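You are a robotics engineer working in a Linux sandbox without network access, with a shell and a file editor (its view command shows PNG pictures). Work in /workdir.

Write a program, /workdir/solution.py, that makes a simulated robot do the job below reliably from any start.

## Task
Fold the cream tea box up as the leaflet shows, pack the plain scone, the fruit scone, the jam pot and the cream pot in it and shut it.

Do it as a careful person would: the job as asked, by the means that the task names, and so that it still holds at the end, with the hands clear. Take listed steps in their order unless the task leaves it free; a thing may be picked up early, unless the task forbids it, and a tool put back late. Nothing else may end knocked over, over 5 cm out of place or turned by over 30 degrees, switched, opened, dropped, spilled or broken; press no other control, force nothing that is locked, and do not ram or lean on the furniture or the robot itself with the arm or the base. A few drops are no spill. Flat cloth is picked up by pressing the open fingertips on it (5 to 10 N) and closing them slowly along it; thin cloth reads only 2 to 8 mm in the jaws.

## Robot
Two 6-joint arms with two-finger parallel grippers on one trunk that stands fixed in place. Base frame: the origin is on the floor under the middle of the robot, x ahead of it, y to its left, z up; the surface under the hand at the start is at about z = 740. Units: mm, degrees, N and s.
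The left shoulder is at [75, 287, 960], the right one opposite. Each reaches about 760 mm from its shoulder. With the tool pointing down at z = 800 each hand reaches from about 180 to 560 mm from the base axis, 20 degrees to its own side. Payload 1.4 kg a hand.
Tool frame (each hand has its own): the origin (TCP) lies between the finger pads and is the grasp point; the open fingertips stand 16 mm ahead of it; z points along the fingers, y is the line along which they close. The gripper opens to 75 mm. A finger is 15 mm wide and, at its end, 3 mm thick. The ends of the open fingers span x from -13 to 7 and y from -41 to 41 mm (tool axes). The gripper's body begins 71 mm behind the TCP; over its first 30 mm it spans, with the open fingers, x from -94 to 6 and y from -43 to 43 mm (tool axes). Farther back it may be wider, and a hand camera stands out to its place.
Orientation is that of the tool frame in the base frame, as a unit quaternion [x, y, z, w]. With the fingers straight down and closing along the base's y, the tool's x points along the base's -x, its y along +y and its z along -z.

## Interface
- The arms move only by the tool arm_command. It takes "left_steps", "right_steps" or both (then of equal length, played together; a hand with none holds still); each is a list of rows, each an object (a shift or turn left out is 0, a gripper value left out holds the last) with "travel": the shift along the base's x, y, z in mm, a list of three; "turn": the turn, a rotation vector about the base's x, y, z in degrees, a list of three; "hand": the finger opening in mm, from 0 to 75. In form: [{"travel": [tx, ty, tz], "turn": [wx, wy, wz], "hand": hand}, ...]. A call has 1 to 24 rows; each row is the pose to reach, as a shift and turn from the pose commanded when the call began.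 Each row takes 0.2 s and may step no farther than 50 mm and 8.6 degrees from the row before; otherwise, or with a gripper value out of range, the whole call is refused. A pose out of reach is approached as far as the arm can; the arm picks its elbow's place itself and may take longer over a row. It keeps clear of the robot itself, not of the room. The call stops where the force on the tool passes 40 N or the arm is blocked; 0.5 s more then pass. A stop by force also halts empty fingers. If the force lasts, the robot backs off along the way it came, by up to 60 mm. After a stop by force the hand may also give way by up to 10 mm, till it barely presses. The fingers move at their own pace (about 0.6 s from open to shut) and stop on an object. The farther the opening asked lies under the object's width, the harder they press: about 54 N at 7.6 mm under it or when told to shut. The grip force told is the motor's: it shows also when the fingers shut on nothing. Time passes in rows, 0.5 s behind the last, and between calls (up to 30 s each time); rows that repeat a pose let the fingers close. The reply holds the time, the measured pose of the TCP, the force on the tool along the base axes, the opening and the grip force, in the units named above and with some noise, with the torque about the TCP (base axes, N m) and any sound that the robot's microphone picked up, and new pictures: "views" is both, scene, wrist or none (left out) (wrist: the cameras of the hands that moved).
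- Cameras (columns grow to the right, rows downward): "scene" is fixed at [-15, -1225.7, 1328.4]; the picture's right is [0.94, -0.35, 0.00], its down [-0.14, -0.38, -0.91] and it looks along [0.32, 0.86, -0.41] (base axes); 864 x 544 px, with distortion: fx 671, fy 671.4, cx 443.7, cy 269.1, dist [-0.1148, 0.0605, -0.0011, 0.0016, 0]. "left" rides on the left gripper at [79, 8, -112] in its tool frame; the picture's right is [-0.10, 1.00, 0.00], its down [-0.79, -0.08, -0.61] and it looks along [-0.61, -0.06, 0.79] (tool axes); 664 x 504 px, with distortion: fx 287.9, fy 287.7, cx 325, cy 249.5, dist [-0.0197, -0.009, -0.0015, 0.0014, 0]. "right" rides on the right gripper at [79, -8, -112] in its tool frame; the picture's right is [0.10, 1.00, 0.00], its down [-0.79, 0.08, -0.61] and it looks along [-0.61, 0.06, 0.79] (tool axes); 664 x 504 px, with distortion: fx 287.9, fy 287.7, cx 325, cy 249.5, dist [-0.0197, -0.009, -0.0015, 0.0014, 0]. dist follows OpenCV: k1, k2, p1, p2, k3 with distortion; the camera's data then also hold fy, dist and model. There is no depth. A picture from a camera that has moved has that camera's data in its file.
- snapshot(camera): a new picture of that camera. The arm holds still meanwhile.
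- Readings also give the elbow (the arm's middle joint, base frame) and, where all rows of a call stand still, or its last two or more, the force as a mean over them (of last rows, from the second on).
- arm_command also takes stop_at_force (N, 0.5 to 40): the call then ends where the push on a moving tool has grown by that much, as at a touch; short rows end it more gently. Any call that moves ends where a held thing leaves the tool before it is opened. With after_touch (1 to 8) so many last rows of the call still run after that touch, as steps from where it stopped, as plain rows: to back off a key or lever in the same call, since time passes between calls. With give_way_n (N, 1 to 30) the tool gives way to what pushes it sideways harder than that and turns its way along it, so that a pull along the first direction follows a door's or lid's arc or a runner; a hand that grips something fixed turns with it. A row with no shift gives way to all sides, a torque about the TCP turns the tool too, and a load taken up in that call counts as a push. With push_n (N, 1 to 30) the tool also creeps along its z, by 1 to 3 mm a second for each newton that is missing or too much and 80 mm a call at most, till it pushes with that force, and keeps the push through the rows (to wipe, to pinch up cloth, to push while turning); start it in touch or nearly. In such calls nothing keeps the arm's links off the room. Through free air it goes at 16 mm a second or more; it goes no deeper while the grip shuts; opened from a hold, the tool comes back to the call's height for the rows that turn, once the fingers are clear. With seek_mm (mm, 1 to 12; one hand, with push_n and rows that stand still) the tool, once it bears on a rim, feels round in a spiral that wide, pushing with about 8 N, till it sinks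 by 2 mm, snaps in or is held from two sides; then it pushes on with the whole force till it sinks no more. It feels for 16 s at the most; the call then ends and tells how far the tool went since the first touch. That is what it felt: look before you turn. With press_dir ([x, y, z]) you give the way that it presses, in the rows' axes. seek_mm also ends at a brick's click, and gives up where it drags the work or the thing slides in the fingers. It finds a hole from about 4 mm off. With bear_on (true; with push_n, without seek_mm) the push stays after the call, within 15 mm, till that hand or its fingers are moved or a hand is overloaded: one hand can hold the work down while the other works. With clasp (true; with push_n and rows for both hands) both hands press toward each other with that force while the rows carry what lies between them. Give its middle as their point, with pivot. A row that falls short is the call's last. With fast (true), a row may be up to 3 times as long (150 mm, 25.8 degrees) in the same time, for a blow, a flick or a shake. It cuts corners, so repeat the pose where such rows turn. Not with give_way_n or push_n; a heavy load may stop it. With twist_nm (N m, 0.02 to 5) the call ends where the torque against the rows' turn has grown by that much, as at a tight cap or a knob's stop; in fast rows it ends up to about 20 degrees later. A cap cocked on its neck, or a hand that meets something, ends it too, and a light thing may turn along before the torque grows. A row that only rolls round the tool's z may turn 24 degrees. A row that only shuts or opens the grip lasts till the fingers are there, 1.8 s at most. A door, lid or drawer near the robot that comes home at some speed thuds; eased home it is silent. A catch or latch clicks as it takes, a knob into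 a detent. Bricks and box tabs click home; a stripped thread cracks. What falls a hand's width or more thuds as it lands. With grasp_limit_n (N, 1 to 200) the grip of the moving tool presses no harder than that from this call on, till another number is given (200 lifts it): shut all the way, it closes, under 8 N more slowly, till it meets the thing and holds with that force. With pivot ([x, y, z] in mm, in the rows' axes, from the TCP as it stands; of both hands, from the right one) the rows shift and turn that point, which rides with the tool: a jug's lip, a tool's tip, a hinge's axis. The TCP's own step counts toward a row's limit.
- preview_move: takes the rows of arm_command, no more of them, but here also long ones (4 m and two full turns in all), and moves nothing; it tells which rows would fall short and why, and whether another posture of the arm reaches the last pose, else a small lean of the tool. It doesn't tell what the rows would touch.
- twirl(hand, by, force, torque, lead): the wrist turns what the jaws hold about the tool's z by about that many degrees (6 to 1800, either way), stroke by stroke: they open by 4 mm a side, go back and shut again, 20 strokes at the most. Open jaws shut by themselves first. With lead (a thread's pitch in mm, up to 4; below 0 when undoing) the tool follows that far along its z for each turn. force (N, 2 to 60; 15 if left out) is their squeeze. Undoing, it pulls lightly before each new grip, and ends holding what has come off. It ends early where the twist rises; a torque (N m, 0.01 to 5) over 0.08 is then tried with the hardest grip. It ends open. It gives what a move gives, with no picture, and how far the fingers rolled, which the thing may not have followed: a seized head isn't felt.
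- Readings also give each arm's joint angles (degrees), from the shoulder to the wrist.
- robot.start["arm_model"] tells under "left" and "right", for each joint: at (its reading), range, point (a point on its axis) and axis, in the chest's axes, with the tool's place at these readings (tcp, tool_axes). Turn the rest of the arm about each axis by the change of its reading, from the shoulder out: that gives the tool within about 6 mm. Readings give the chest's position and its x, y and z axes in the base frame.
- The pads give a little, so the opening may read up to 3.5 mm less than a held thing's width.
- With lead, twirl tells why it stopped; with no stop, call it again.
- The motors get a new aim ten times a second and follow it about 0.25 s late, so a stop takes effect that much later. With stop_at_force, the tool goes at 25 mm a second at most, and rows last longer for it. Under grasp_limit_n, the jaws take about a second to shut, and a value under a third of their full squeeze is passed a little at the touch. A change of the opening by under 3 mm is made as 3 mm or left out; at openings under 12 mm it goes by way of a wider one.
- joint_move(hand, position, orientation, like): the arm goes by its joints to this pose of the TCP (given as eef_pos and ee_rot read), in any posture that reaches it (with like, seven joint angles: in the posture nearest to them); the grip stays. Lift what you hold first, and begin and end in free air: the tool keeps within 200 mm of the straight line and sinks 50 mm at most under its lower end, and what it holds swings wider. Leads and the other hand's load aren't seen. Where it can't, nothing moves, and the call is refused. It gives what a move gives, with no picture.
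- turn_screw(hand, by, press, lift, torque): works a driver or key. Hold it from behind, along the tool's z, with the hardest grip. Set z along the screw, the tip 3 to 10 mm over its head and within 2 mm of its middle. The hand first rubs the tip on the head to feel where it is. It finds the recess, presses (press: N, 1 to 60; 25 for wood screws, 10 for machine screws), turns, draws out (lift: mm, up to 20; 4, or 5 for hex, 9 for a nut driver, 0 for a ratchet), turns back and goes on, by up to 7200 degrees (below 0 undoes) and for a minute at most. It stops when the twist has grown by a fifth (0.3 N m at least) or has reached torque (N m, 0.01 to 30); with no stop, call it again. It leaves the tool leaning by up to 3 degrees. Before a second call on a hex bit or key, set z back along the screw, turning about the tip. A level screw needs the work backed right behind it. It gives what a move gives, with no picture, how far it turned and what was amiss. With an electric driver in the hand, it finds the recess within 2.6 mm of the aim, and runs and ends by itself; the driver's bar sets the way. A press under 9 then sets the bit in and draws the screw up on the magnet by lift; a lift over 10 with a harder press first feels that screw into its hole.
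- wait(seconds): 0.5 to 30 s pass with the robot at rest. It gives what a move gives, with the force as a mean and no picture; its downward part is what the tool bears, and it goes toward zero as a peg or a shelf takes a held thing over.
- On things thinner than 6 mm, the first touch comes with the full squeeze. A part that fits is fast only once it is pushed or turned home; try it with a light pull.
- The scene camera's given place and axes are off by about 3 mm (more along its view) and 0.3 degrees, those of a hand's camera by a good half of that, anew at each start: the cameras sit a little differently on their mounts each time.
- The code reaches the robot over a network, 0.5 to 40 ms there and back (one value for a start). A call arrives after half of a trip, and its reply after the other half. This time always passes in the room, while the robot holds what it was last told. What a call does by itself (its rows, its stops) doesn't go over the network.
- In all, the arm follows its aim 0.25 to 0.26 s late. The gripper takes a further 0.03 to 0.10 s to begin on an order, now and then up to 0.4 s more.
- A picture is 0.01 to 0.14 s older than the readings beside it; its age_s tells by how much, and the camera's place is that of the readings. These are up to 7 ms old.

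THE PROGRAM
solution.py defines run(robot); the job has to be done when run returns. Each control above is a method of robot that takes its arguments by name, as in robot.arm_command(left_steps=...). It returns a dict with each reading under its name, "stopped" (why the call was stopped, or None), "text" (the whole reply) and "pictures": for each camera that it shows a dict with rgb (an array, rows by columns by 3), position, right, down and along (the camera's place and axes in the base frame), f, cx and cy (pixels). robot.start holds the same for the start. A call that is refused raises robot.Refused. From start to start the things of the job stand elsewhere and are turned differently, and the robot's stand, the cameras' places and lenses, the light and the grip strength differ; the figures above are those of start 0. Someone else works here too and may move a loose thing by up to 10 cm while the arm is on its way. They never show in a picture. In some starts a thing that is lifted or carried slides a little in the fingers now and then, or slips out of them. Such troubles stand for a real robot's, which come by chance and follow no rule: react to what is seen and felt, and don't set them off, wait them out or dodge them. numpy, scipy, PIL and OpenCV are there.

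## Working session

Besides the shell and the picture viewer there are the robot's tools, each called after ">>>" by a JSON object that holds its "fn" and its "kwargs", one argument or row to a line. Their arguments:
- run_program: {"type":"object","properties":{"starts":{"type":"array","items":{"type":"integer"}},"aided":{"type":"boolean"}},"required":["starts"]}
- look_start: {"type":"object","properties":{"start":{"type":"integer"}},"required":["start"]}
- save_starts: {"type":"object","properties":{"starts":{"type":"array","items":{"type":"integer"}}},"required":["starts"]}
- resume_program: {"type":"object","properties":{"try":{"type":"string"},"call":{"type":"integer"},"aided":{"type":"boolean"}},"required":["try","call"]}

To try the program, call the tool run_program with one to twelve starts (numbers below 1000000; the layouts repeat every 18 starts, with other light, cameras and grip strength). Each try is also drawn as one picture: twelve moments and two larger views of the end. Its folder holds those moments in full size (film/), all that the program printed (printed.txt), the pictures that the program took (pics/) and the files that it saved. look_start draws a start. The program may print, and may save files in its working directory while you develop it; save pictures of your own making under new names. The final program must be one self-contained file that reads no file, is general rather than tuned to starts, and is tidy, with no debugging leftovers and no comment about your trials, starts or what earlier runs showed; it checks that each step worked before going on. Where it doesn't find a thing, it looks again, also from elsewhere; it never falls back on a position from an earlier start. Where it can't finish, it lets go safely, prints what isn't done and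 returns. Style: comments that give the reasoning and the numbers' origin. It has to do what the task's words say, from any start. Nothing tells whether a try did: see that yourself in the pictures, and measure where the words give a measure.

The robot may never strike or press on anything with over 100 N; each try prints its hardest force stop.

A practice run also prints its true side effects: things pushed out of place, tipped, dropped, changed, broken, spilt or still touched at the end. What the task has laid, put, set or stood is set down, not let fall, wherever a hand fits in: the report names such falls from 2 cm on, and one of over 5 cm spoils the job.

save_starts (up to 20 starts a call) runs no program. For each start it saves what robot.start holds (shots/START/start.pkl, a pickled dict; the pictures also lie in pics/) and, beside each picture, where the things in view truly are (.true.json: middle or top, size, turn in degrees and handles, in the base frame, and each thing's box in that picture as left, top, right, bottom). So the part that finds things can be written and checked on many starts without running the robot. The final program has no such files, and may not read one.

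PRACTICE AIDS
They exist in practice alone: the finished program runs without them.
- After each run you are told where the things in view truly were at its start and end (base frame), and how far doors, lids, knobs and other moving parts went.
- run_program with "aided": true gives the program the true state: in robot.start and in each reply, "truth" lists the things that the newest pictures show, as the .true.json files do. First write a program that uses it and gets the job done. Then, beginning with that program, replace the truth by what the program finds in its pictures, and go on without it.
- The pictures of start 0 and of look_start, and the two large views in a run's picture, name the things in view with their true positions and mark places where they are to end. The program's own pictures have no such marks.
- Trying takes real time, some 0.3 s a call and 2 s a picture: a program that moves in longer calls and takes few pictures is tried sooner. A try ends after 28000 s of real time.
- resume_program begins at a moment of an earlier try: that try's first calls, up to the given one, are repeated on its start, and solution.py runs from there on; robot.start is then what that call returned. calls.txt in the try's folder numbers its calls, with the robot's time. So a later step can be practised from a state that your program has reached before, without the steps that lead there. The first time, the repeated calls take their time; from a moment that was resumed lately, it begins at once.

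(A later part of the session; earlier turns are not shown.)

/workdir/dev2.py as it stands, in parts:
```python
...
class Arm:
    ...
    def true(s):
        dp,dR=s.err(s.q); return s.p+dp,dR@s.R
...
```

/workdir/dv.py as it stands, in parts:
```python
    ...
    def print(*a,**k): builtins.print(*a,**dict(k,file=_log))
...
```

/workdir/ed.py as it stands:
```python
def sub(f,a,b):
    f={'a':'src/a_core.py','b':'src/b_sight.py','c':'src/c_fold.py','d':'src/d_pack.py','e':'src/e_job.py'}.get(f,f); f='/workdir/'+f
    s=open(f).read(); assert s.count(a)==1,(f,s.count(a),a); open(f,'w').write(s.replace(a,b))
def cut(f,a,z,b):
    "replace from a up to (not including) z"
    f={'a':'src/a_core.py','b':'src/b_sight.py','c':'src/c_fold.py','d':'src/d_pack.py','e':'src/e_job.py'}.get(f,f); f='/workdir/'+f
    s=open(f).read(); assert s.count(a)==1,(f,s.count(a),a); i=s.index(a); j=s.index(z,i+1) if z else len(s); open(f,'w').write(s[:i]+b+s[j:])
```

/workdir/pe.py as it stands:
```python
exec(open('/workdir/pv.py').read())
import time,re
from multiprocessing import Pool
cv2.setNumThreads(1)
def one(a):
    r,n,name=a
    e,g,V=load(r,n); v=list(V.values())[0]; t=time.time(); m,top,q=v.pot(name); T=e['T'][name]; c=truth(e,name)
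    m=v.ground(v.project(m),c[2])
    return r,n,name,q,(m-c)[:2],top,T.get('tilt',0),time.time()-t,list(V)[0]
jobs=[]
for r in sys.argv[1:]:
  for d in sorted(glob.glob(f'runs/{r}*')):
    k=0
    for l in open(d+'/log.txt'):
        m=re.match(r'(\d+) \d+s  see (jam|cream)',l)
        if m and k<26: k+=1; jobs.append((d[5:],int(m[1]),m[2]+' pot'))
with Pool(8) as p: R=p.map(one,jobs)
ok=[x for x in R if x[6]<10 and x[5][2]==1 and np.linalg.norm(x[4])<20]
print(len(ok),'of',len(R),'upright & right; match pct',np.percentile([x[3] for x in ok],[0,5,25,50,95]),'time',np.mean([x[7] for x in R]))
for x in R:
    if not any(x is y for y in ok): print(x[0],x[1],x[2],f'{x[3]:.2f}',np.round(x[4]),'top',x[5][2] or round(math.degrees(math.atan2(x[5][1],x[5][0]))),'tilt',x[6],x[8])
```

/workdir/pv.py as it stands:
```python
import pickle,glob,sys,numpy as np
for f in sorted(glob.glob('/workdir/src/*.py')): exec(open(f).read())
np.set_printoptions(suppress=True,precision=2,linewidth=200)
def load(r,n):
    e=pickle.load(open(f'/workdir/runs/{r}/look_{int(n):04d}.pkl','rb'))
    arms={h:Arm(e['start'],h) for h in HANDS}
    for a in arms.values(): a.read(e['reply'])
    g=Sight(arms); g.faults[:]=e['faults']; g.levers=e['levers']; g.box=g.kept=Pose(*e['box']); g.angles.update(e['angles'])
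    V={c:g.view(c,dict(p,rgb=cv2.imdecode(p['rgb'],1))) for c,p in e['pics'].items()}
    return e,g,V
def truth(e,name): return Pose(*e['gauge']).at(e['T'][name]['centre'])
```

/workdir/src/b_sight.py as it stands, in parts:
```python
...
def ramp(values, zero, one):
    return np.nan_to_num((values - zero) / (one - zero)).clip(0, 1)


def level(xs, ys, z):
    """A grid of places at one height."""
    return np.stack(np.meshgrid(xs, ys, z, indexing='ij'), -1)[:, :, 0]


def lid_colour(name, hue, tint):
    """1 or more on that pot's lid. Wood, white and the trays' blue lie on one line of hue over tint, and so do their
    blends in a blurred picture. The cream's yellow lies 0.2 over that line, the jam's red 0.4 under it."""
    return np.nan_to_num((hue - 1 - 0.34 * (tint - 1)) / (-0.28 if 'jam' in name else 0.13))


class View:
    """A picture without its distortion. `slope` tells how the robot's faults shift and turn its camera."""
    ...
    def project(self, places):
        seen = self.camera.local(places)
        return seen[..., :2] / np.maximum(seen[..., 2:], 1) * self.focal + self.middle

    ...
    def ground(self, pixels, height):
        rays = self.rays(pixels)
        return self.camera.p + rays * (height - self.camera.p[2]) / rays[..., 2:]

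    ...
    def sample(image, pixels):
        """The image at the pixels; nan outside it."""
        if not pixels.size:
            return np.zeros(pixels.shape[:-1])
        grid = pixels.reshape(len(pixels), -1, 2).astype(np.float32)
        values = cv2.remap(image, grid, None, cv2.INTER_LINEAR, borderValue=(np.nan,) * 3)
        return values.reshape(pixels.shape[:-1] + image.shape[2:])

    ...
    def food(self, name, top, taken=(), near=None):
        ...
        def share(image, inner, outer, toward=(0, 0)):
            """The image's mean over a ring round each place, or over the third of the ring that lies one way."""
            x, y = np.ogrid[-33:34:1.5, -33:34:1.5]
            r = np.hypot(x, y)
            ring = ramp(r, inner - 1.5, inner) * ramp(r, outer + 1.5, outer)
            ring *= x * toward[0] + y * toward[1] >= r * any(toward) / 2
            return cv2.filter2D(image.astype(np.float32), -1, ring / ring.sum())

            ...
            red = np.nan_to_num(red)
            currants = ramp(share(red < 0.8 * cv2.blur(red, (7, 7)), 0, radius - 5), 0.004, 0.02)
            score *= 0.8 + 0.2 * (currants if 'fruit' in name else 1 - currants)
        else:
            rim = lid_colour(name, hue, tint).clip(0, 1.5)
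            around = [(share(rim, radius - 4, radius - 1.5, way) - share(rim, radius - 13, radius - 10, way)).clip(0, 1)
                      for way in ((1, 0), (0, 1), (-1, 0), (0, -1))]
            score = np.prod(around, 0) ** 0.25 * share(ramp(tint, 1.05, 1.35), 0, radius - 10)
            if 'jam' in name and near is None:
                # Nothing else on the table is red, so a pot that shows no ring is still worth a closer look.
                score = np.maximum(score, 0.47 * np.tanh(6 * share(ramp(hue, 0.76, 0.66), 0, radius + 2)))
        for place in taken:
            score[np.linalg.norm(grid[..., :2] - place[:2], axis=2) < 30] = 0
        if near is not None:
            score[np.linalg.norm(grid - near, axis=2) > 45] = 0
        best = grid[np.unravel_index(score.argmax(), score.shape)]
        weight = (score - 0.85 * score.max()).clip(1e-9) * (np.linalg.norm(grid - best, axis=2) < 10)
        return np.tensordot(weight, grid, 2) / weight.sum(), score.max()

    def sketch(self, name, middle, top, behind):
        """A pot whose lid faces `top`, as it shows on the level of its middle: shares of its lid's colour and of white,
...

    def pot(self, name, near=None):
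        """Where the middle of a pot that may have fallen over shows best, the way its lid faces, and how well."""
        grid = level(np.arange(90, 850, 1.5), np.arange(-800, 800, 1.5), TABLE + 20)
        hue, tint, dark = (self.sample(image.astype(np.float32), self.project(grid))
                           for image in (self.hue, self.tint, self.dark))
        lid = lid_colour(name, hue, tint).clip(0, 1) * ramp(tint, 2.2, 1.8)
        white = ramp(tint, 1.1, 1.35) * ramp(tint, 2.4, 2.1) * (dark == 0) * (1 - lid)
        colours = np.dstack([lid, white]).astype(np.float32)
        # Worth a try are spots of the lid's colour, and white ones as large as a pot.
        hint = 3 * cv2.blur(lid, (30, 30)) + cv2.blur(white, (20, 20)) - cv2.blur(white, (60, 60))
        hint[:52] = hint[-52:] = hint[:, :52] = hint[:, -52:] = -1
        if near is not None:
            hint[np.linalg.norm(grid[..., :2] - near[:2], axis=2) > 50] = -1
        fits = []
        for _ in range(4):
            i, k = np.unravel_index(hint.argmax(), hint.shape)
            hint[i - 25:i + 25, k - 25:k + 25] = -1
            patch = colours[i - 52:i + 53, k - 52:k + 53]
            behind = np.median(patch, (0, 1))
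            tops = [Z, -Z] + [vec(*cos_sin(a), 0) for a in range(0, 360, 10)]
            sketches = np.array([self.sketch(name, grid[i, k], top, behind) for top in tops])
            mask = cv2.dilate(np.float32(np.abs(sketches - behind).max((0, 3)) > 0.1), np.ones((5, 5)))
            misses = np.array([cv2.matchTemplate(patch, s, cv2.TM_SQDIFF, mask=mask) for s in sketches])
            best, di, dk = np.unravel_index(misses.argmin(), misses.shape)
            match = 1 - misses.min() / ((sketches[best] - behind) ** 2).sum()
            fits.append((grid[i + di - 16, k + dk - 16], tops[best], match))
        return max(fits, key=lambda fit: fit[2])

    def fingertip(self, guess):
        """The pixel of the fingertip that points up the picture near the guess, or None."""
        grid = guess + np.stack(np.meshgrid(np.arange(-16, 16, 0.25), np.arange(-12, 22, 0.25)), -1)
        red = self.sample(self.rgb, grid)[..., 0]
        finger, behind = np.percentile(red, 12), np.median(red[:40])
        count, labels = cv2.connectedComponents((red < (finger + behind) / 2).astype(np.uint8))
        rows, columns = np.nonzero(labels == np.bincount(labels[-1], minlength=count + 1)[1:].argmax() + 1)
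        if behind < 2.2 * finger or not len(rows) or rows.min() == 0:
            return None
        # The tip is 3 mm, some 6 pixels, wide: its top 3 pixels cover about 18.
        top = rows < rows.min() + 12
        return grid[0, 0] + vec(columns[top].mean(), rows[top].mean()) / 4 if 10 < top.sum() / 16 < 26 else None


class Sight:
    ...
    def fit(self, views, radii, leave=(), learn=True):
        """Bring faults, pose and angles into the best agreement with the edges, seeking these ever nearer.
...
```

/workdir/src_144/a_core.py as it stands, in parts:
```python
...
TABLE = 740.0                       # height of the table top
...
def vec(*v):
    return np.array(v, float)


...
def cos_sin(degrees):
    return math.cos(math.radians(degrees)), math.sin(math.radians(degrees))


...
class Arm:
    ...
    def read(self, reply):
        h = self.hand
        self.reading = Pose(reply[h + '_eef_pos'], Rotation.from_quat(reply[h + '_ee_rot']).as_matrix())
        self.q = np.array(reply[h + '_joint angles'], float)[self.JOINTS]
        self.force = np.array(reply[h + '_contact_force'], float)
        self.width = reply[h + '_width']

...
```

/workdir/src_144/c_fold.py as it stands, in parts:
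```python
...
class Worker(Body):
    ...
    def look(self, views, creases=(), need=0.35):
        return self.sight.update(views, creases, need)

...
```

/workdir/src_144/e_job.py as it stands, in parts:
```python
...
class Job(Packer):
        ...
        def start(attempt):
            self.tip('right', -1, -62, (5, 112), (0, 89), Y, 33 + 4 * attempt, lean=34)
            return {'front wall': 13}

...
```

```bash
cd /workdir; grep -n "moor\|park(\|berth" src/*.py; python3 - <<'E'
import pickle
d=pickle.load(open('shots/0/start.pkl','rb'))
import json,glob
for t in json.load(open(glob.glob('shots/0/pics/*scene.true.json')[0])):
    if 'cream tea box ' not in t['name']: print({k:v for k,v in t.items() if k!='box'})
E
cat lk.py; time python3 pe.py 144_start308 144_start307 144_start300 2>&1 | head -70
```

```text
src/c_fold.py:30:        self.room = self.lift_off = self.berth = None
src/c_fold.py:193:        self.berth = self.box
src/c_fold.py:198:    def moor(self):
src/c_fold.py:200:        strayed = np.linalg.norm(self.box.p - self.berth.p) > 25 or abs(self.box.yaw - self.berth.yaw) > 8
src/c_fold.py:202:            self.haul(self.berth, 30)       # jaws any wider would meet the food
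src/c_fold.py:203:            self.sight.release(self.berth)
src/c_fold.py:523:        self.moor()
src/c_fold.py:581:        self.moor()
src/d_pack.py:25:    def park(self, hand):
src/d_pack.py:44:            self.park(OTHER[hand])
src/d_pack.py:165:        self.park(OTHER[hand])
src/e_job.py:167:                    self.moor()
# python3 lk.py out cols run:n ... : sheet of the pictures in look_n.pkl
import sys,pickle,cv2,numpy as np
ims=[]
for a in sys.argv[3:]:
    r,n=a.split(':'); e=pickle.load(open(f'runs/{r}/look_{int(n):04d}.pkl','rb'))
    for c,p in e['pics'].items():
        im=cv2.imdecode(p['rgb'],1)[:,:,::-1].copy(); im=cv2.resize(im,(664,504))[:330]; cv2.putText(im,a+c,(3,14),0,.5,(0,255,0)); ims.append(im)
c=int(sys.argv[2]); ims+=[ims[0]*0]*(-len(ims)%c)
cv2.imwrite(sys.argv[1],np.vstack([np.hstack(ims[i:i+c]) for i in range(0,len(ims),c)]))
18 of 68 upright & right; match pct [0.47 0.5  0.61 0.65 0.75] time 3.12363564266878
144_start308 439 jam pot 0.66 [-5. -3.] top 180 tilt 87 right
144_start308 442 jam pot 0.61 [-7. -3.] top 180 tilt 87 right
144_start308 445 jam pot 0.53 [-5.  0.] top -60 tilt 87 right
144_start308 448 jam pot 0.68 [-1. -1.] top 180 tilt 87 right
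144_start308 453 jam pot 0.65 [-4. -3.] top 180 tilt 87 right
144_start308 455 jam pot 0.66 [-5. -1.] top 180 tilt 87 right
144_start308 611 cream pot 0.77 [ 239. -120.] top -10 tilt 0 right
144_start308 613 cream pot 0.81 [182. -96.] top -10 tilt 0 right
144_start308 631 cream pot 0.71 [ 0. -8.] top -1.0 tilt 180 right
144_start308 634 cream pot -0.09 [138. 106.] top -50 tilt 180 right
144_start308 637 cream pot -0.00 [170. 273.] top -50 tilt 180 right
144_start308 640 cream pot 0.79 [ 6. -8.] top -1.0 tilt 180 right
144_start308 645 cream pot 0.48 [279. 523.] top 90 tilt 180 left
144_start308 648 cream pot 0.53 [336. 500.] top -1.0 tilt 180 left
144_start308 651 cream pot 0.18 [268. 561.] top -90 tilt 180 left
144_start308 654 cream pot 0.66 [410. 212.] top -20 tilt 180 left
144_start308 663 cream pot -0.01 [140. 116.] top -60 tilt 180 right
144_start308 666 cream pot -0.05 [138. 106.] top -50 tilt 180 right
144_start307 410 jam pot 0.36 [-8.  0.] top -130 tilt 87 right
144_start307 413 jam pot 0.44 [-11.   1.] top -130 tilt 87 right
144_start307 416 jam pot 0.15 [-3.  1.] top -130 tilt 87 right
144_start307 419 jam pot 0.28 [-165.  518.] top 1.0 tilt 87 right
144_start307 424 jam pot 0.22 [-177.  576.] top 1.0 tilt 87 left
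144_start307 427 jam pot 0.32 [-174. 1081.] top -30 tilt 87 left
144_start307 430 jam pot 0.31 [-304.  872.] top 180 tilt 87 left
144_start307 433 jam pot 0.07 [  61. -217.] top -160 tilt 87 left
144_start307 442 jam pot 0.40 [-8.  0.] top -130 tilt 87 right
144_start307 445 jam pot 0.49 [-9.  1.] top -130 tilt 87 right
144_start307 448 jam pot 0.21 [-3.  1.] top -130 tilt 87 right
144_start307 451 jam pot 0.28 [-163.  518.] top 1.0 tilt 87 right
144_start307 456 jam pot 0.22 [-179.  577.] top 1.0 tilt 87 left
144_start307 459 jam pot 0.31 [-174. 1078.] top 170 tilt 87 left
144_start307 462 jam pot 0.28 [-303.  873.] top 180 tilt 87 left
144_start307 465 jam pot 0.16 [-319.  533.] top 1.0 tilt 87 left
144_start307 474 jam pot 0.40 [-8.  0.] top -130 tilt 87 right
144_start307 477 jam pot 0.48 [-9.  1.] top -130 tilt 87 right
144_start307 480 jam pot 0.18 [-4.  1.] top -130 tilt 87 right
144_start307 483 jam pot 0.27 [-164.  515.] top 1.0 tilt 87 right
144_start307 488 jam pot 0.21 [-177.  577.] top 1.0 tilt 87 left
144_start307 491 jam pot 0.17 [-176. 1083.] top -30 tilt 87 left
144_start307 494 jam pot 0.20 [-185. 1126.] top 1.0 tilt 87 left
144_start300 415 jam pot 0.44 [-7. -1.] top 60 tilt 87 right
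144_start300 418 jam pot 0.60 [-9. -1.] top 60 tilt 87 right
144_start300 421 jam pot 0.30 [ 4. 14.] top -120 tilt 87 right
144_start300 424 jam pot -0.07 [-170.  653.] top 180 tilt 87 right
144_start300 429 jam pot 0.60 [-6. -1.] top 60 tilt 87 right
144_start300 431 jam pot 0.60 [-6. -1.] top 60 tilt 87 right
144_start300 451 jam pot 0.36 [ 247. -656.] top -70 tilt 87 left
144_start300 480 cream pot 0.68 [  -4. -223.] top -90 tilt 0 left
144_start300 485 jam pot 0.79 [ 1. -3.] top 90 tilt 87 leftTraceback (most recent call last):
  File "<stdin>", line 5, in <module>
TypeError: string indices must be integers, not 'str'

real	0m31.048s
user	0m57.326s
sys	0m2.380s
```

```bash
cd /workdir; python3 lk.py pics/k1.png 3 144_start308:439 144_start308:445 144_start308:611 144_start308:631 144_start308:634 144_start308:640 144_start307:410 144_start307:413 144_start307:416 144_start300:415 144_start300:421 144_start300:429; python3 - <<'E'
import pickle
e=pickle.load(open('runs/144_start307/look_0410.pkl','rb'))
for k,t in e['T'].items():
    if 'cream tea box ' not in k: print({k:v for k,v in t.items() if k not in('box','box_px')})
E
```

```text
{'name': 'cream tea box', 'centre': [386.0, 41.0, 741.0], 'size': [168.0, 178.0, 3.0], 'yaw': 175.0, 'tilt': 0, 'foot_top_z': [740.0, 743.0]}
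{'name': 'plain scone', 'centre': [424.0, 71.0, 758.0], 'size': [50.0, 49.0, 30.0], 'yaw': -45.0, 'tilt': 0, 'foot_top_z': [743.0, 773.0]}
{'name': 'fruit scone', 'centre': [358.0, 77.0, 758.0], 'size': [50.0, 49.0, 30.0], 'yaw': -7.0, 'tilt': 0, 'foot_top_z': [743.0, 773.0]}
{'name': 'jam pot', 'centre': [531.0, -423.0, 765.0], 'size': [40.0, 40.0, 30.0], 'yaw': 139.0, 'tilt': 87, 'foot_top_z': [736.0, 794.0]}
{'name': 'cream pot', 'centre': [492.0, -335.0, 759.0], 'size': [48.0, 48.0, 28.0], 'yaw': 15.0, 'tilt': 0, 'foot_top_z': [745.0, 773.0]}
{'name': 'scone tray', 'centre': [419.0, 422.0, 745.0], 'size': [110.0, 200.0, 10.0], 'yaw': 103.0, 'tilt': 0, 'foot_top_z': [740.0, 750.0]}
{'name': 'preserves tray', 'centre': [504.0, -378.0, 745.0], 'size': [110.0, 200.0, 10.0], 'yaw': 15.0, 'tilt': 0, 'foot_top_z': [740.0, 750.0]}
```

View /workdir/pics/k1.png

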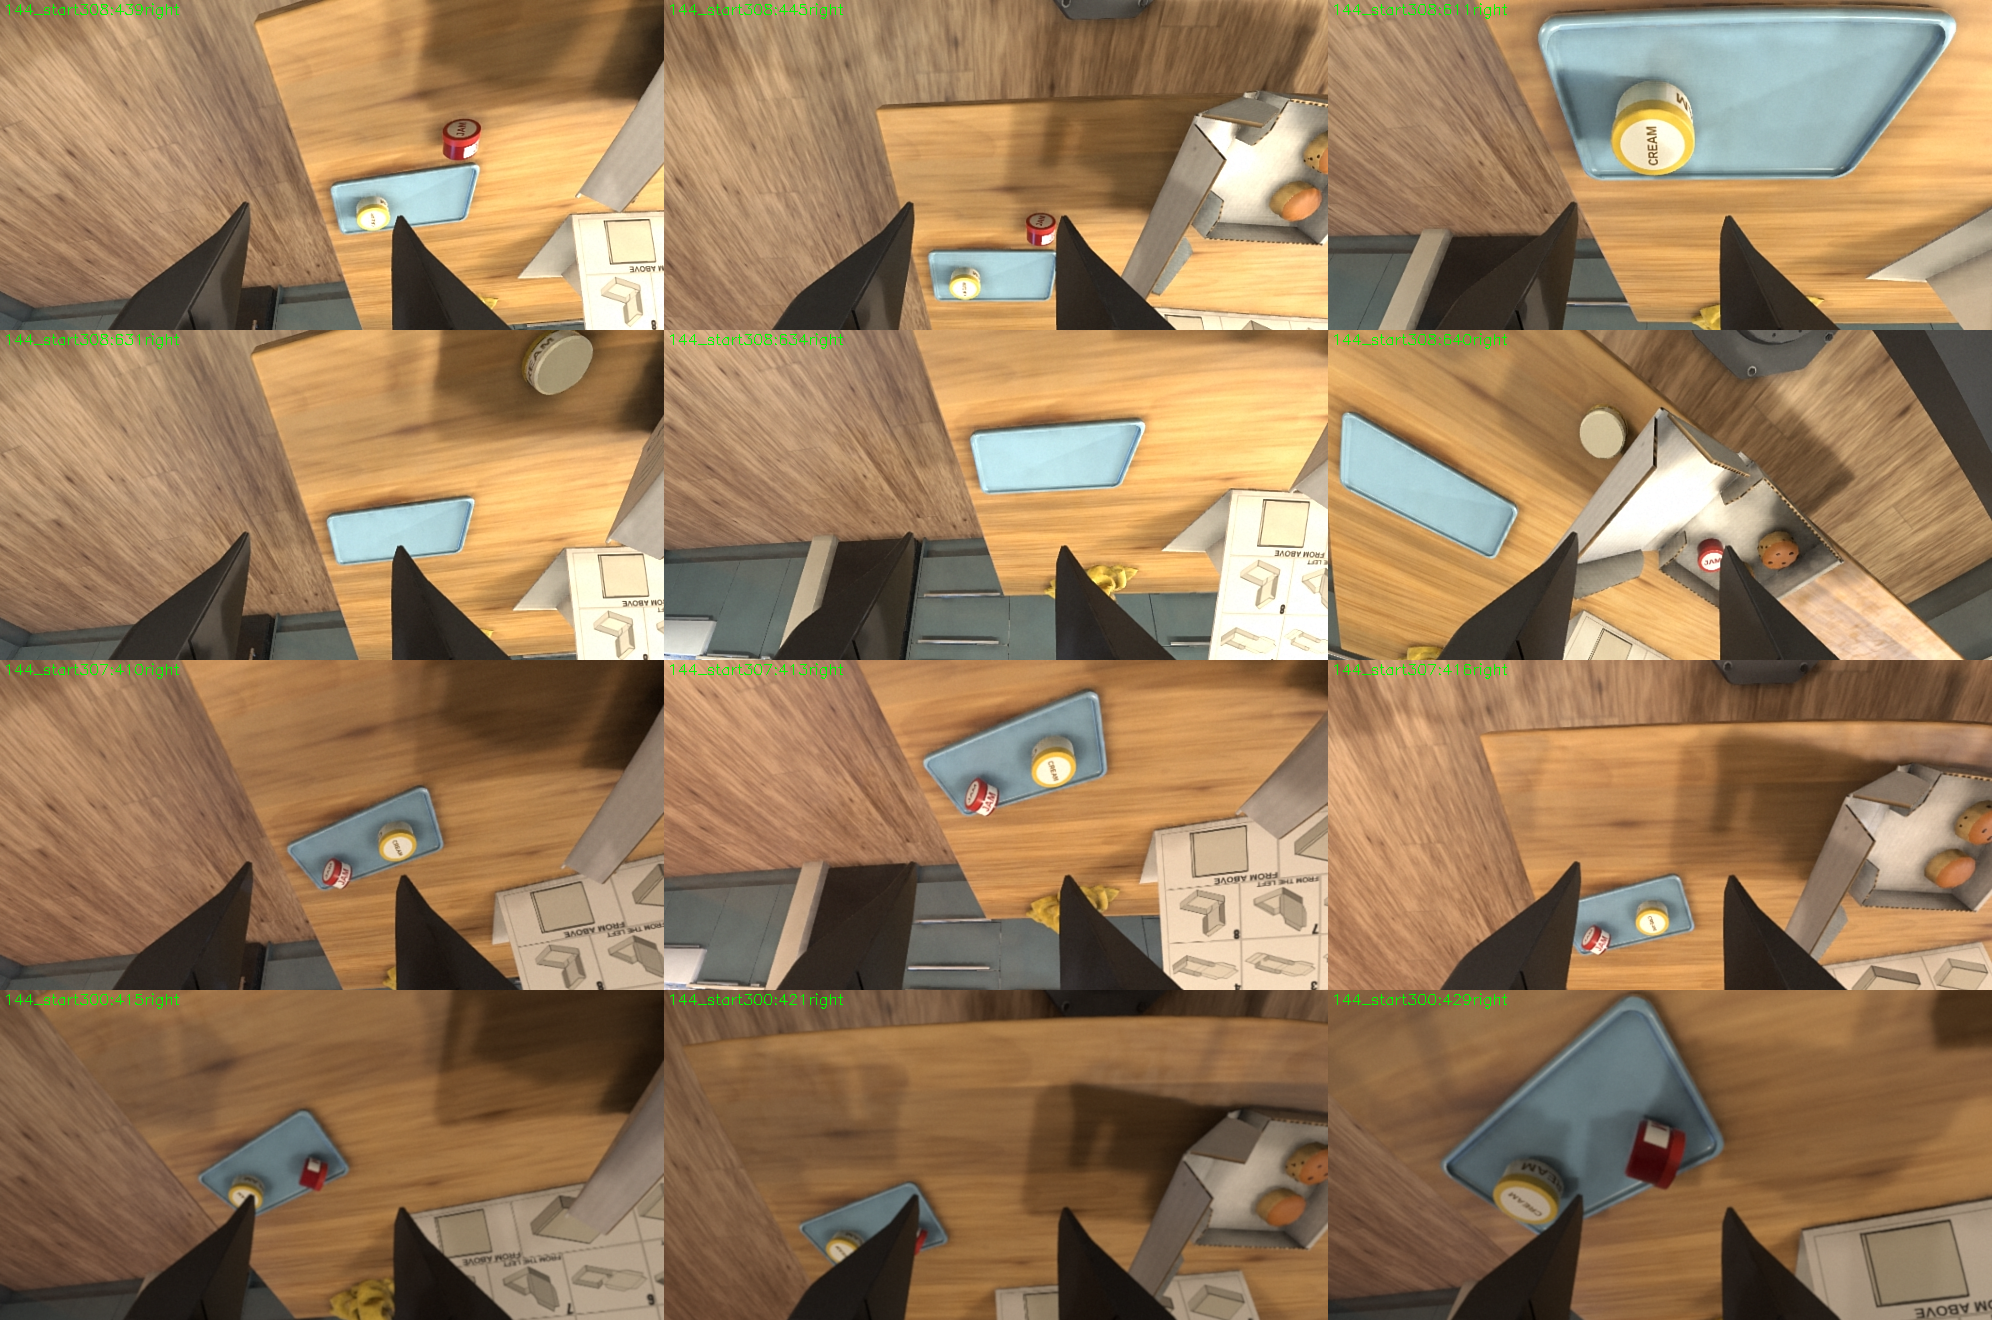

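```bash
cd /workdir; python3 - <<'E'
import re,glob,collections,numpy as np
D=collections.defaultdict(list)
for d in sorted(glob.glob('runs/1[2-4]*')):
    try: L=open(d+'/log.txt').read().split('\n')
    except: continue
    for i,l in enumerate(L):
        m=re.match(r'(\d+) \d+s  see (jam|cream) +(\[.*?\]|None) ([\d.-]+)(.*)',l)
        if m:
            k=(m[2],'TILT' in m[5])
            D[k].append((float(m[4]),d[5:],m[1],m[5]))
for k,v in D.items():
    a=np.array([x[0] for x in v]); print(k,len(a),np.percentile(a,[0,2,5,10,25,50,90,100]))
    if k[1]: print([(x[0],x[1][-3:],x[2]) for x in v if x[0]>.3])
    else: print([(x[0],x[1],x[2],x[3][:22]) for x in v if x[0]<.6][:50])
E
sed -n 515,530p src/c_fold.py; sed -n 572,615p src/c_fold.py
```

```text
('cream', False) 309 [0.07  0.356 0.66  0.818 0.94  0.98  1.    1.   ]
[(0.14, '125_start244', '632', '   '), (0.07, '125_start244', '635', '   '), (0.44, '125_start251', '539', '   '), (0.27, '125_start251', '542', '   '), (0.15, '127_start254', '467', '   '), (0.55, '127_start254', '470', ' err[-9.2  0.3] z745  '), (0.31, '127_start254', '473', '   '), (0.58, '136_start263', '470', ' err[-11.4  -3.7] z745'), (0.53, '141_start287', '426', ' err[-2.7 -0.9] z745  '), (0.24, '141_start287', '429', '   '), (0.34, '142_start295', '538', '   ')]
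('cream', True) 184 [0.04 0.04 0.05 0.05 0.07 0.1  0.15 0.22]
[]
        tilt = np.interp(wall + lid, (35, 75), (55, 30))
        off += 20 * cos_sin(max(0, 100 - tilt - wall - lid))[1]
        crease = vec(0, -89, CARD / 2) + turn(-X, wall) @ (-43.2 * Y)
        spot = crease + turn(-X, wall + lid) @ vec(0, -r, -CARD / 2 - off)
        return self.place('right', spot, stance('right', -Y, tilt), vec(0, width / 2 + 3, TIP[2]), width, force)

    def raise_wall(self):
        """Push the lid up from behind until the back wall stands against the sides."""
        self.moor()
        held, low = (0, 20), max(13, self.angles['back wall'] + self.angles['lid'] - 6)
        edge = 202 if self.angles['flap'] < 30 else 168     # a flap that is still flat lengthens the lid

        def at(wall, lid, off=0):
            return self.behind_lid(wall, lid, r=edge - 20, off=off)

        # The hand is tilted far over: were it any lower, its body would sweep the pots along.
        self.lead(hand, {hand: stroke()}, step=8)
        self.wait(SET)
        self.lead(hand, {hand: [at(a) for a in np.linspace(end, 0.6 * end, 4)]}, step=8)
        self.grip(hand, 30)
        self.move({hand: at(0.6 * end, 60)}, step=15)
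        self.let_go()

    def shut_lid(self):
        """Shut the lid. Only the flap's friction keeps it down, so the flap has to be sprung in past the front wall."""
        self.moor()
        wall, lid = self.angles['back wall'], self.angles['lid']

        def guide(y, z, force=0):
            # At this lean the slanting side of the shut fingers stands upright; the spot is its lower end.
            return self.place('left', vec(0, y, z), stance('left', X, 0, 48), vec(-6, 0, TIP[2]), 0, -force * Y)

        def astride(lid, forward=0, down=0):
            # The front finger bears on the lid, and the rear one stands behind the back wall.
            return self.behind_lid(88, lid, 75, 66, force=forward * Y - down * Z)

        def pushed(wall, least, *more):
            return self.behind_lid(wall, max(lid, least), *more)

        beside = self.behind_lid(wall - 12, lid, r=200 if self.lid_is_open() else 148)
        above = vec(0, self.box.local(beside.at(TIP))[1] - 15, 215)
        self.approach({'right': self.place('right', above, stance('right', -Y, 10), width=0), 'left': guide(112, 75)},
                      right=TABLE + 215)
        self.move({'right': beside}, step=40, twist=8)
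        # The left hand keeps the box from sliding while the right one pushes the lid over.
        self.move({'right': self.behind_lid(wall - 12, lid), 'left': [guide(104, 34), guide(91, 34)]})
        self.move({'right': [pushed(a, a / 7) for a in np.linspace(wall, max(wall, 70), 4)] +
                   [pushed(80, 11, 40), pushed(90, 12, 75), pushed(90, 30, 75)]}, step=16)
        self.move({'right': [pushed(90, 45, 75, 115), self.behind_lid(90, 58, 75, 66, force=-2 * Z)]})
        # The wings are now inside the back ears, and hold the wall up.
        self.move({'left': guide(106, 60)})
        # At 73 degrees the flap's edge hangs just over the front wall. The left hand bends it in past the wall's
        # inner face at 80, against the right one's rear finger, and holds it so until the lid is nearly down.
        self.move({'right': astride(73, 1, 2.5)}, step=5, rest=1)
        self.move({'right': astride(73, 7, 3), 'left': guide(72, 60, 8)}, step=6, rest=2)
        self.move({'right': astride(88, 7, 8), 'left': guide(78, 58, 8)}, step=3, rest=2)
        self.move({'right': astride(88, 0, 8), 'left': guide(105, 64)}, rest=1)
        self.move({'right': astride(92, 0, 16)}, step=4, rest=1)
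        self.wait(SET + 4)
        self.move({'right': [self.behind_lid(90, 90, 75, 64), self.behind_lid(90, 90, 75, 58, 50)]}, step=8)
```

```bash
cd /workdir; python3 - <<'E'
import re,glob,collections,numpy as np
D=collections.defaultdict(list)
for d in sorted(glob.glob('runs/1[2-4]*')):
    try: L=open(d+'/log.txt').read().split('\n')
    except: continue
    for i,l in enumerate(L):
        m=re.match(r'(\d+) \d+s  see (jam p) +(\[.*?\]|None) ([\d.-]+)(.*)',l)
        if m:
            k=(m[2],'TILT' in m[5])
            D[k].append((float(m[4]),d[5:],m[1],m[5]))
for k,v in D.items():
    a=np.array([x[0] for x in v]); print(k,len(a),np.percentile(a,[0,2,5,10,25,50,90,100]))
    if k[1]: print([(x[0],x[1][-3:],x[2]) for x in v if x[0]>.3])
    else: print([(x[0],x[1],x[2],x[3][:22]) for x in v if x[0]<.6][:50])
E
sed -n 530,545p src/c_fold.py; grep -n "see\|CARRY\|took\|slid\|bear" runs/144_start308/log.txt | head -60 | cut -c1-130
```

```text
('jam p', False) 323 [0.06  0.632 0.73  0.76  0.79  0.84  0.91  0.98 ]
[(0.07, '125_start244', '548', '   '), (0.06, '125_start244', '551', '   '), (0.06, '125_start244', '570', '   '), (0.06, '125_start244', '573', '   '), (0.55, '127_start254', '435', ' err[-7.5 -1.8] z745  ')]
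('jam p', True) 201 [0.03 0.04 0.04 0.05 0.06 0.18 0.43 0.7 ]
[(0.47, '244', '603'), (0.7, '244', '607'), (0.47, '244', '609'), (0.47, '300', '415'), (0.47, '300', '418'), (0.42, '300', '421'), (0.47, '300', '429'), (0.47, '300', '431'), (0.47, '300', '451'), (0.47, '300', '485'), (0.43, '307', '410'), (0.43, '307', '413'), (0.42, '307', '416'), (0.43, '307', '442'), (0.43, '307', '445'), (0.42, '307', '448'), (0.43, '307', '474'), (0.43, '307', '477'), (0.42, '307', '480'), (0.43, '307', '506'), (0.43, '307', '509'), (0.42, '307', '512'), (0.43, '307', '538'), (0.43, '307', '541'), (0.42, '307', '544'), (0.43, '307', '578'), (0.43, '307', '581'), (0.42, '307', '584'), (0.43, '307', '610'), (0.43, '307', '613'), (0.42, '307', '616'), (0.42, '307', '642'), (0.43, '307', '645'), (0.42, '307', '648'), (0.43, '307', '674'), (0.43, '307', '677'), (0.42, '307', '680'), (0.42, '307', '706'), (0.43, '307', '709'), (0.42, '307', '712'), (0.43, '307', '738'), (0.43, '307', '741'), (0.42, '307', '744'), (0.42, '307', '802'), (0.43, '307', '805'), (0.43, '307', '808'), (0.43, '307', '834'), (0.43, '307', '837'), (0.42, '307', '840'), (0.43, '307', '866'), (0.43, '307', '869'), (0.42, '307', '872'), (0.43, '307', '898'), (0.43, '307', '901'), (0.42, '307', '904'), (0.43, '307', '930'), (0.43, '307', '933'), (0.42, '307', '936'), (0.43, '307', '962'), (0.43, '307', '965'), (0.42, '307', '968'), (0.42, '307', '1002'), (0.43, '307', '1005'), (0.42, '307', '1008'), (0.43, '307', '1034'), (0.43, '307', '1037'), (0.42, '307', '1040'), (0.42, '307', '1066'), (0.43, '307', '1069'), (0.42, '307', '1072'), (0.43, '307', '1098'), (0.43, '307', '1101'), (0.42, '307', '1104'), (0.42, '307', '1130'), (0.43, '307', '1133'), (0.42, '307', '1136'), (0.43, '307', '1162'), (0.43, '307', '1165'), (0.42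, '307', '1168'), (0.47, '308', '439'), (0.47, '308', '442'), (0.47, '308', '445'), (0.46, '308', '448'), (0.48, '308', '453'), (0.63, '308', '455')]
        # The hand is tilted far over: were it any lower, its body would sweep the pots along.
        beyond = self.eased('right', self.behind_lid(low, 0, r=edge + 32))
        self.approach({'left': self.over('left', held), 'right': beyond}, right=TABLE + 130)
        self.hold('left', held, force=20)
        self.move({'right': [at(a, a / 7) for a in np.linspace(low, 90, 7)] + [at(90, 20)]}, step=16)
        self.wait(SET)
        self.move({'right': [at(80, 10), at(60, 5), at(45, 0, 20)]}, step=22)
        self.move(self.lift_off, step=8)
        # The hand stands under the lid's edge, and must leave backward before it can rise.
        away = Pose(self.box.at((0, -310, 235)), self.box.R @ stance('right', -Y, 15))
        self.move({'right': self.eased('right', away)}, step=30, twist=8)

    def bend(self, crease, spot, side, slants, end, least=0):
        """Fold a panel of the raised lid: the right jaws pinch a spot of it and turn it about its crease.
        The fingers point down the lid with their broad side toward `side`, and slant that way by `slants` at
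        the start, the middle and the end; the card turns in the jaws as on a pin. Below the angle `least`
77:361 686s  see plain [511. 489. 745.] 0.89 err[-9.9 -6.3] z745  
78:361 686s CARRY plain scone 0
79:365 689s  see plain [517. 494. 745.] 0.97 err[-4.3 -0.9] z745  
80:367 691s  see plain [517. 494. 745.] 0.98 err[-4.2 -1.1] z745  
81:370    took plain 44.4
84:384 712s  see plain [410.  76. 743.] 0.96 err[-0.9 -0.3] z743  
85:387 716s  see fruit [587. 448. 745.] 0.90 err[-12.5  -4.3] z745  
86:387 716s CARRY fruit scone 0
87:391 719s  see fruit [597. 449. 745.] 0.97 err[-1.9 -2.3] z745  
88:393 721s  see fruit [599. 449. 745.] 0.96 err[-0.  -2.5] z745  
89:396    took fruit 45.5
92:410 742s  see fruit [342.  83. 743.] 0.92 err[-0.7 -0.3] z743  
93:415 747s  see jam p [ 542. -287.  745.] 0.79 err[-5.8 -3.6] z745  
94:415 747s CARRY jam pot 0
95:419 750s  see jam p [ 541. -286.  745.] 0.81 err[-6.3 -1.9] z745  
96:421 752s  see jam p [ 540. -285.  745.] 0.78 err[-7.3 -1.4] z745  
97:424    took jam p 38.9
99:428    bear z 196 w 24.6 [ 102.    8. -176.] tilt 87 
100:429    bear z 82 w 0.0 [-94.  23. -62.] tilt 87 
103:439 784s  see jam p [ 437. -266.  740.] 0.47 err[-8.7 -4.5] z733  TILT87
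104:442 786s  see jam p [ 430. -271.  740.] 0.47 err[-16.1  -8.9] z733  TILT87
105:445 788s  see jam p [ 439. -265.  740.] 0.47 err[-7.2 -3.4] z733  TILT87
106:448 791s  see jam p [ 442. -263.  740.] 0.46 err[-4.4 -1.4] z733  TILT87
107:448 791s CARRY jam pot 1
108:453 794s  see jam p [ 424. -265.  740.] 0.48 err[-21.7  -3.5] z733  TILT87
109:455 796s  see jam p [ 420. -265.  740.] 0.63 err[-26.1  -2.9] z733  TILT87
110:458    took jam p 38.6
111:459    bear z 80 w 38.6 [26.  3. -0.] tilt 87 
112:460    slid 0 true 6 w 38.6 38.6
113:461    bear z 81 w 38.6 [26.  1. -1.] tilt 87 
115:462    bear z 201 w 24.1 [  64.   22. -186.] tilt 0 
116:463    bear z 83 w 0.6 [-11.  16. -68.] tilt 0 
119:473 825s  see jam p [ 405. -250.  740.] 0.83 err[-4.5 -1.9] z740  
120:473 825s CARRY jam pot 2
121:479 828s  see jam p [ 405. -249.  740.] 0.80 err[-5.2 -1.3] z740  
122:481 830s  see jam p [ 405. -249.  740.] 0.74 err[-5.5 -0.9] z740  
123:484    took jam p 38.6
126:501 857s  see jam p [393.  84. 743.] 0.83 err[-0.1 -0.4] z743  
215:607 987s  see cream [ 539. -381.  745.] 1.00 err[-5.7 -7.7] z745  
216:607 987s CARRY cream pot 0
218:611 990s  see cream [ 538. -380.  745.] 0.98 err[-7.5 -6.5] z745  
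220:613 991s  see cream [ 537. -380.  745.] 0.97 err[-8.2 -6.2] z745  
224:616    took cream 47.0
226:617    bear z 79 w 47.0 [ 9.  6. -3.] tilt 0 
228:619    bear z 81 w 47.0 [ 6.  5. -7.] tilt 0 
230:620    bear z 249 w 36.8 [  -1.   64. -230.] tilt 168 
232:621    bear z 83 w 0.0 [-189.  195.  -69.] tilt 180 
239:631 1024s  see cream None 0.12   TILT180
241:634 1026s  see cream None 0.13   TILT180
243:637 1028s  see cream None 0.13  stale TILT180
245:640 1031s  see cream None 0.07   TILT180
248:645 1036s  see cream None 0.04   TILT180
250:648 1038s  see cream None 0.07   TILT180
252:651 1040s  see cream None 0.14   TILT180
254:654 1043s  see cream None 0.09   TILT180
255:pack the cream pot: the cream pot is not to be seen
260:663 1055s  see cream None 0.12   TILT180
262:666 1057s  see cream None 0.11   TILT180
264:669 1059s  see cream None 0.11  stale TILT180
266:672 1062s  see cream None 0.08   TILT180
```

```bash
cd /workdir; cat > /tmp/e1.py <<'E'
exec(open('/workdir/ed.py').read())
sub('b','''            if 'jam' in name and near is None:
                # Nothing else on the table is red, so a pot that shows no ring is still worth a closer look.
                score = np.maximum(score, 0.47 * np.tanh(6 * share(ramp(hue, 0.76, 0.66), 0, radius + 2)))
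''','')
cut('b','    def pot(self, name, near=None):','    def fingertip(self','''    def pot(self, name, near=None):
        """Where the middle of a pot that may have fallen over shows best, the way its lid faces, and how well."""
        grid = level(np.arange(120, 730, 1.5), np.arange(-720, 300, 1.5), TABLE + 20)
        hue, tint, dark = (self.sample(image.astype(np.float32), self.project(grid))
                           for image in (self.hue, self.tint, self.dark))
        lid = lid_colour(name, hue, tint).clip(0, 1) * ramp(tint, 2.2, 1.8)
        white = ramp(tint, 1.1, 1.35) * ramp(tint, 2.4, 2.1) * (dark == 0) * (1 - lid)
        colours = np.dstack([lid, white]).astype(np.float32)
        # Worth a try are spots of the lid's colour, and white ones as large as a pot.
        hint = 3 * cv2.blur(lid, (30, 30)) + cv2.blur(white, (20, 20)) - cv2.blur(white, (60, 60))
        hint[:52] = hint[-52:] = hint[:, :52] = hint[:, -52:] = -2
        if near is not None:
            hint[np.linalg.norm(grid[..., :2] - near[:2], axis=2) > 60] = -2
        tops, fits = [Z, -Z] + [vec(*cos_sin(a), 0) for a in range(0, 360, 10)], []
        while len(fits) < 4 and hint.max() > 0:
            i, k = np.unravel_index(hint.argmax(), hint.shape)
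            hint[i - 18:i + 18, k - 18:k + 18] = -2
            patch = colours[i - 52:i + 53, k - 52:k + 53]
            behind = np.median(patch, (0, 1))
            sketches = np.array([self.sketch(name, grid[i, k], top, behind) for top in tops])
            mask = cv2.dilate(np.float32(np.abs(sketches - behind).max((0, 3)) > 0.1), np.ones((5, 5)))
            misses = np.array([cv2.matchTemplate(patch, s, cv2.TM_SQDIFF, mask=mask) for s in sketches])
            best, di, dk = np.unravel_index(misses.argmin(), misses.shape)
            match = 1 - misses.min() / ((sketches[best] - behind) ** 2).sum()
            fits.append((grid[i + di - 16, k + dk - 16], tops[best], match))
        return max(fits, key=lambda fit: fit[2], default=(None, Z, 0))

''')
E
python3 /tmp/e1.py
cat > pe.py <<'E'
# python3 pe.py near|far runs... : offline check of View.pot
exec(open('/workdir/pv.py').read())
import time,re
from multiprocessing import Pool
cv2.setNumThreads(1)
NEAR=sys.argv[1]=='near'
def one(a):
    r,n,name=a
    e,g,V=load(r,n); v=list(V.values())[0]; T=e['T'][name]; c=truth(e,name)
    if list(V)[0]!='right' or len(V)>1: return None
    if NEAR and np.linalg.norm(v.camera.p-c)>330 and T.get('tilt',0)<10: return None
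    t=time.time(); m,top,q=v.pot(name,c+(12,-9,0) if NEAR else None)
    if m is None: m=c+999
    m=v.ground(v.project(m),c[2])
    return r,n,name,q,(m-c)[:2],top,T.get('tilt',0),time.time()-t,round(np.linalg.norm(v.camera.p-c))
jobs=[]
for r in sys.argv[2:]:
  for d in sorted(glob.glob(f'runs/{r}*')):
    k=0
    for l in open(d+'/log.txt'):
        m=re.match(r'(\d+) \d+s  see (jam|cream)',l)
        if m and k<(30 if '308' in d else 7): k+=1; jobs.append((d[5:],int(m[1]),m[2]+' pot'))
with Pool(2) as p: R=[x for x in p.map(one,jobs) if x]
ok=[x for x in R if x[6]<10 and x[5][2]==1 and np.linalg.norm(x[4])<20]
for nm in 'jam','cream': print(nm,'match pct',np.percentile([x[3] for x in ok if nm in x[2]],[0,5,25,50,95]))
print(len(ok),'of',len(R),'upright & right; time',np.mean([x[7] for x in R]))
for x in R:
    if not any(x is y for y in ok): print(x[0],x[1],x[2],f'{x[3]:.2f}',np.round(x[4]),'top',x[5][2] or round(math.degrees(math.atan2(x[5][1],x[5][0]))),'tilt',x[6],x[8])
E
time python3 pe.py near 144_ 2>&1 | head -50
```

```text
jam match pct [0.4  0.51 0.65 0.67 0.76]
cream match pct [0.38 0.65 0.68 0.72 0.8 ]
48 of 70 upright & right; time 0.7020506586347307
144_start300 415 jam pot 0.43 [-7. -2.] top 60 tilt 87 394
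144_start300 418 jam pot 0.60 [-9. -2.] top 60 tilt 87 360
144_start300 421 jam pot 0.33 [-2.  3.] top 70 tilt 87 426
144_start300 424 jam pot 0.03 [-12.  11.] top 50 tilt 87 457
144_start307 410 jam pot 0.41 [-6. -2.] top -140 tilt 87 430
144_start307 413 jam pot 0.45 [-11.   1.] top -130 tilt 87 396
144_start307 416 jam pot 0.22 [-1. -2.] top -140 tilt 87 456
144_start307 419 jam pot 0.13 [-13.  17.] top 50 tilt 87 479
144_start308 439 jam pot 0.68 [-5. -2.] top 180 tilt 87 387
144_start308 442 jam pot 0.64 [-5. -2.] top 180 tilt 87 350
144_start308 445 jam pot 0.65 [-4. -1.] top 180 tilt 87 402
144_start308 448 jam pot 0.69 [ 1. -2.] top 180 tilt 87 381
144_start308 453 jam pot 0.65 [-4. -2.] top 180 tilt 87 190
144_start308 455 jam pot 0.66 [-5. -1.] top 180 tilt 87 176
144_start308 631 cream pot 0.71 [ 0. -7.] top -1.0 tilt 180 377
144_start308 634 cream pot 0.04 [ 72. -41.] top -50 tilt 180 342
144_start308 637 cream pot 0.55 [ -7. -14.] top 1.0 tilt 180 382
144_start308 640 cream pot 0.79 [ 6. -7.] top -1.0 tilt 180 341
144_start308 663 cream pot 0.67 [-1. -7.] top -1.0 tilt 180 374
144_start308 666 cream pot 0.05 [ 85. -65.] top -60 tilt 180 341
144_start308 669 cream pot 0.57 [ 0. -6.] top -130 tilt 180 384
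144_start308 672 cream pot 0.78 [ 6. -7.] top -1.0 tilt 180 341
real	0m29.775s
user	0m53.698s
sys	0m1.597s
```

```bash
cd /workdir; time python3 pe.py far 144_start30[078] 125_start244 2>&1 | head -60; python3 pe.py near 13[6-9]_ 14[0-2]_ 2>&1 | head -20
```

```text
jam match pct [0.58 0.62 0.65 0.67 0.77]
cream match pct [0.64 0.64 0.66 0.69 0.73]
21 of 43 upright & right; time 0.6741336944491364
144_start300 415 jam pot 0.43 [-7. -2.] top 60 tilt 87 394
144_start300 418 jam pot 0.60 [-9. -2.] top 60 tilt 87 360
144_start300 421 jam pot 0.30 [ 4. 15.] top -120 tilt 87 426
144_start300 424 jam pot 0.01 [-178.  635.] top 170 tilt 87 457
144_start307 410 jam pot 0.41 [-6. -2.] top -140 tilt 87 430
144_start307 413 jam pot 0.45 [-9. -0.] top -130 tilt 87 396
144_start307 416 jam pot 0.22 [-1. -2.] top -140 tilt 87 456
144_start307 419 jam pot 0.11 [-261.  465.] top 1.0 tilt 87 479
144_start308 439 jam pot 0.68 [-5. -2.] top 180 tilt 87 387
144_start308 442 jam pot 0.64 [-5. -2.] top 180 tilt 87 350
144_start308 445 jam pot 0.65 [-4. -1.] top 180 tilt 87 402
144_start308 448 jam pot 0.69 [ 1. -2.] top 180 tilt 87 381
144_start308 453 jam pot 0.65 [-4. -2.] top 180 tilt 87 190
144_start308 455 jam pot 0.66 [-5. -1.] top 180 tilt 87 176
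144_start308 631 cream pot 0.71 [ 0. -7.] top -1.0 tilt 180 377
144_start308 634 cream pot -0.13 [210.  59.] top 140 tilt 180 342
144_start308 637 cream pot -0.00 [168. 273.] top -40 tilt 180 382
144_start308 640 cream pot 0.79 [ 6. -7.] top -1.0 tilt 180 341
144_start308 663 cream pot -0.08 [150. 126.] top -50 tilt 180 374
144_start308 666 cream pot -0.11 [209.  59.] top 140 tilt 180 341
144_start308 669 cream pot 0.49 [ 0. -5.] top 160 tilt 180 384
144_start308 672 cream pot 0.78 [ 6. -7.] top -1.0 tilt 180 341
Traceback (most recent call last):
  File "/workdir/pe.py", line 20, in <module>
    for l in open(d+'/log.txt'):
             ~~~~^^^^^^^^^^^^^^
FileNotFoundError: [Errno 2] No such file or directory: 'runs/137_start270/log.txt'
real	0m16.852s
user	0m31.056s
sys	0m0.959s
```

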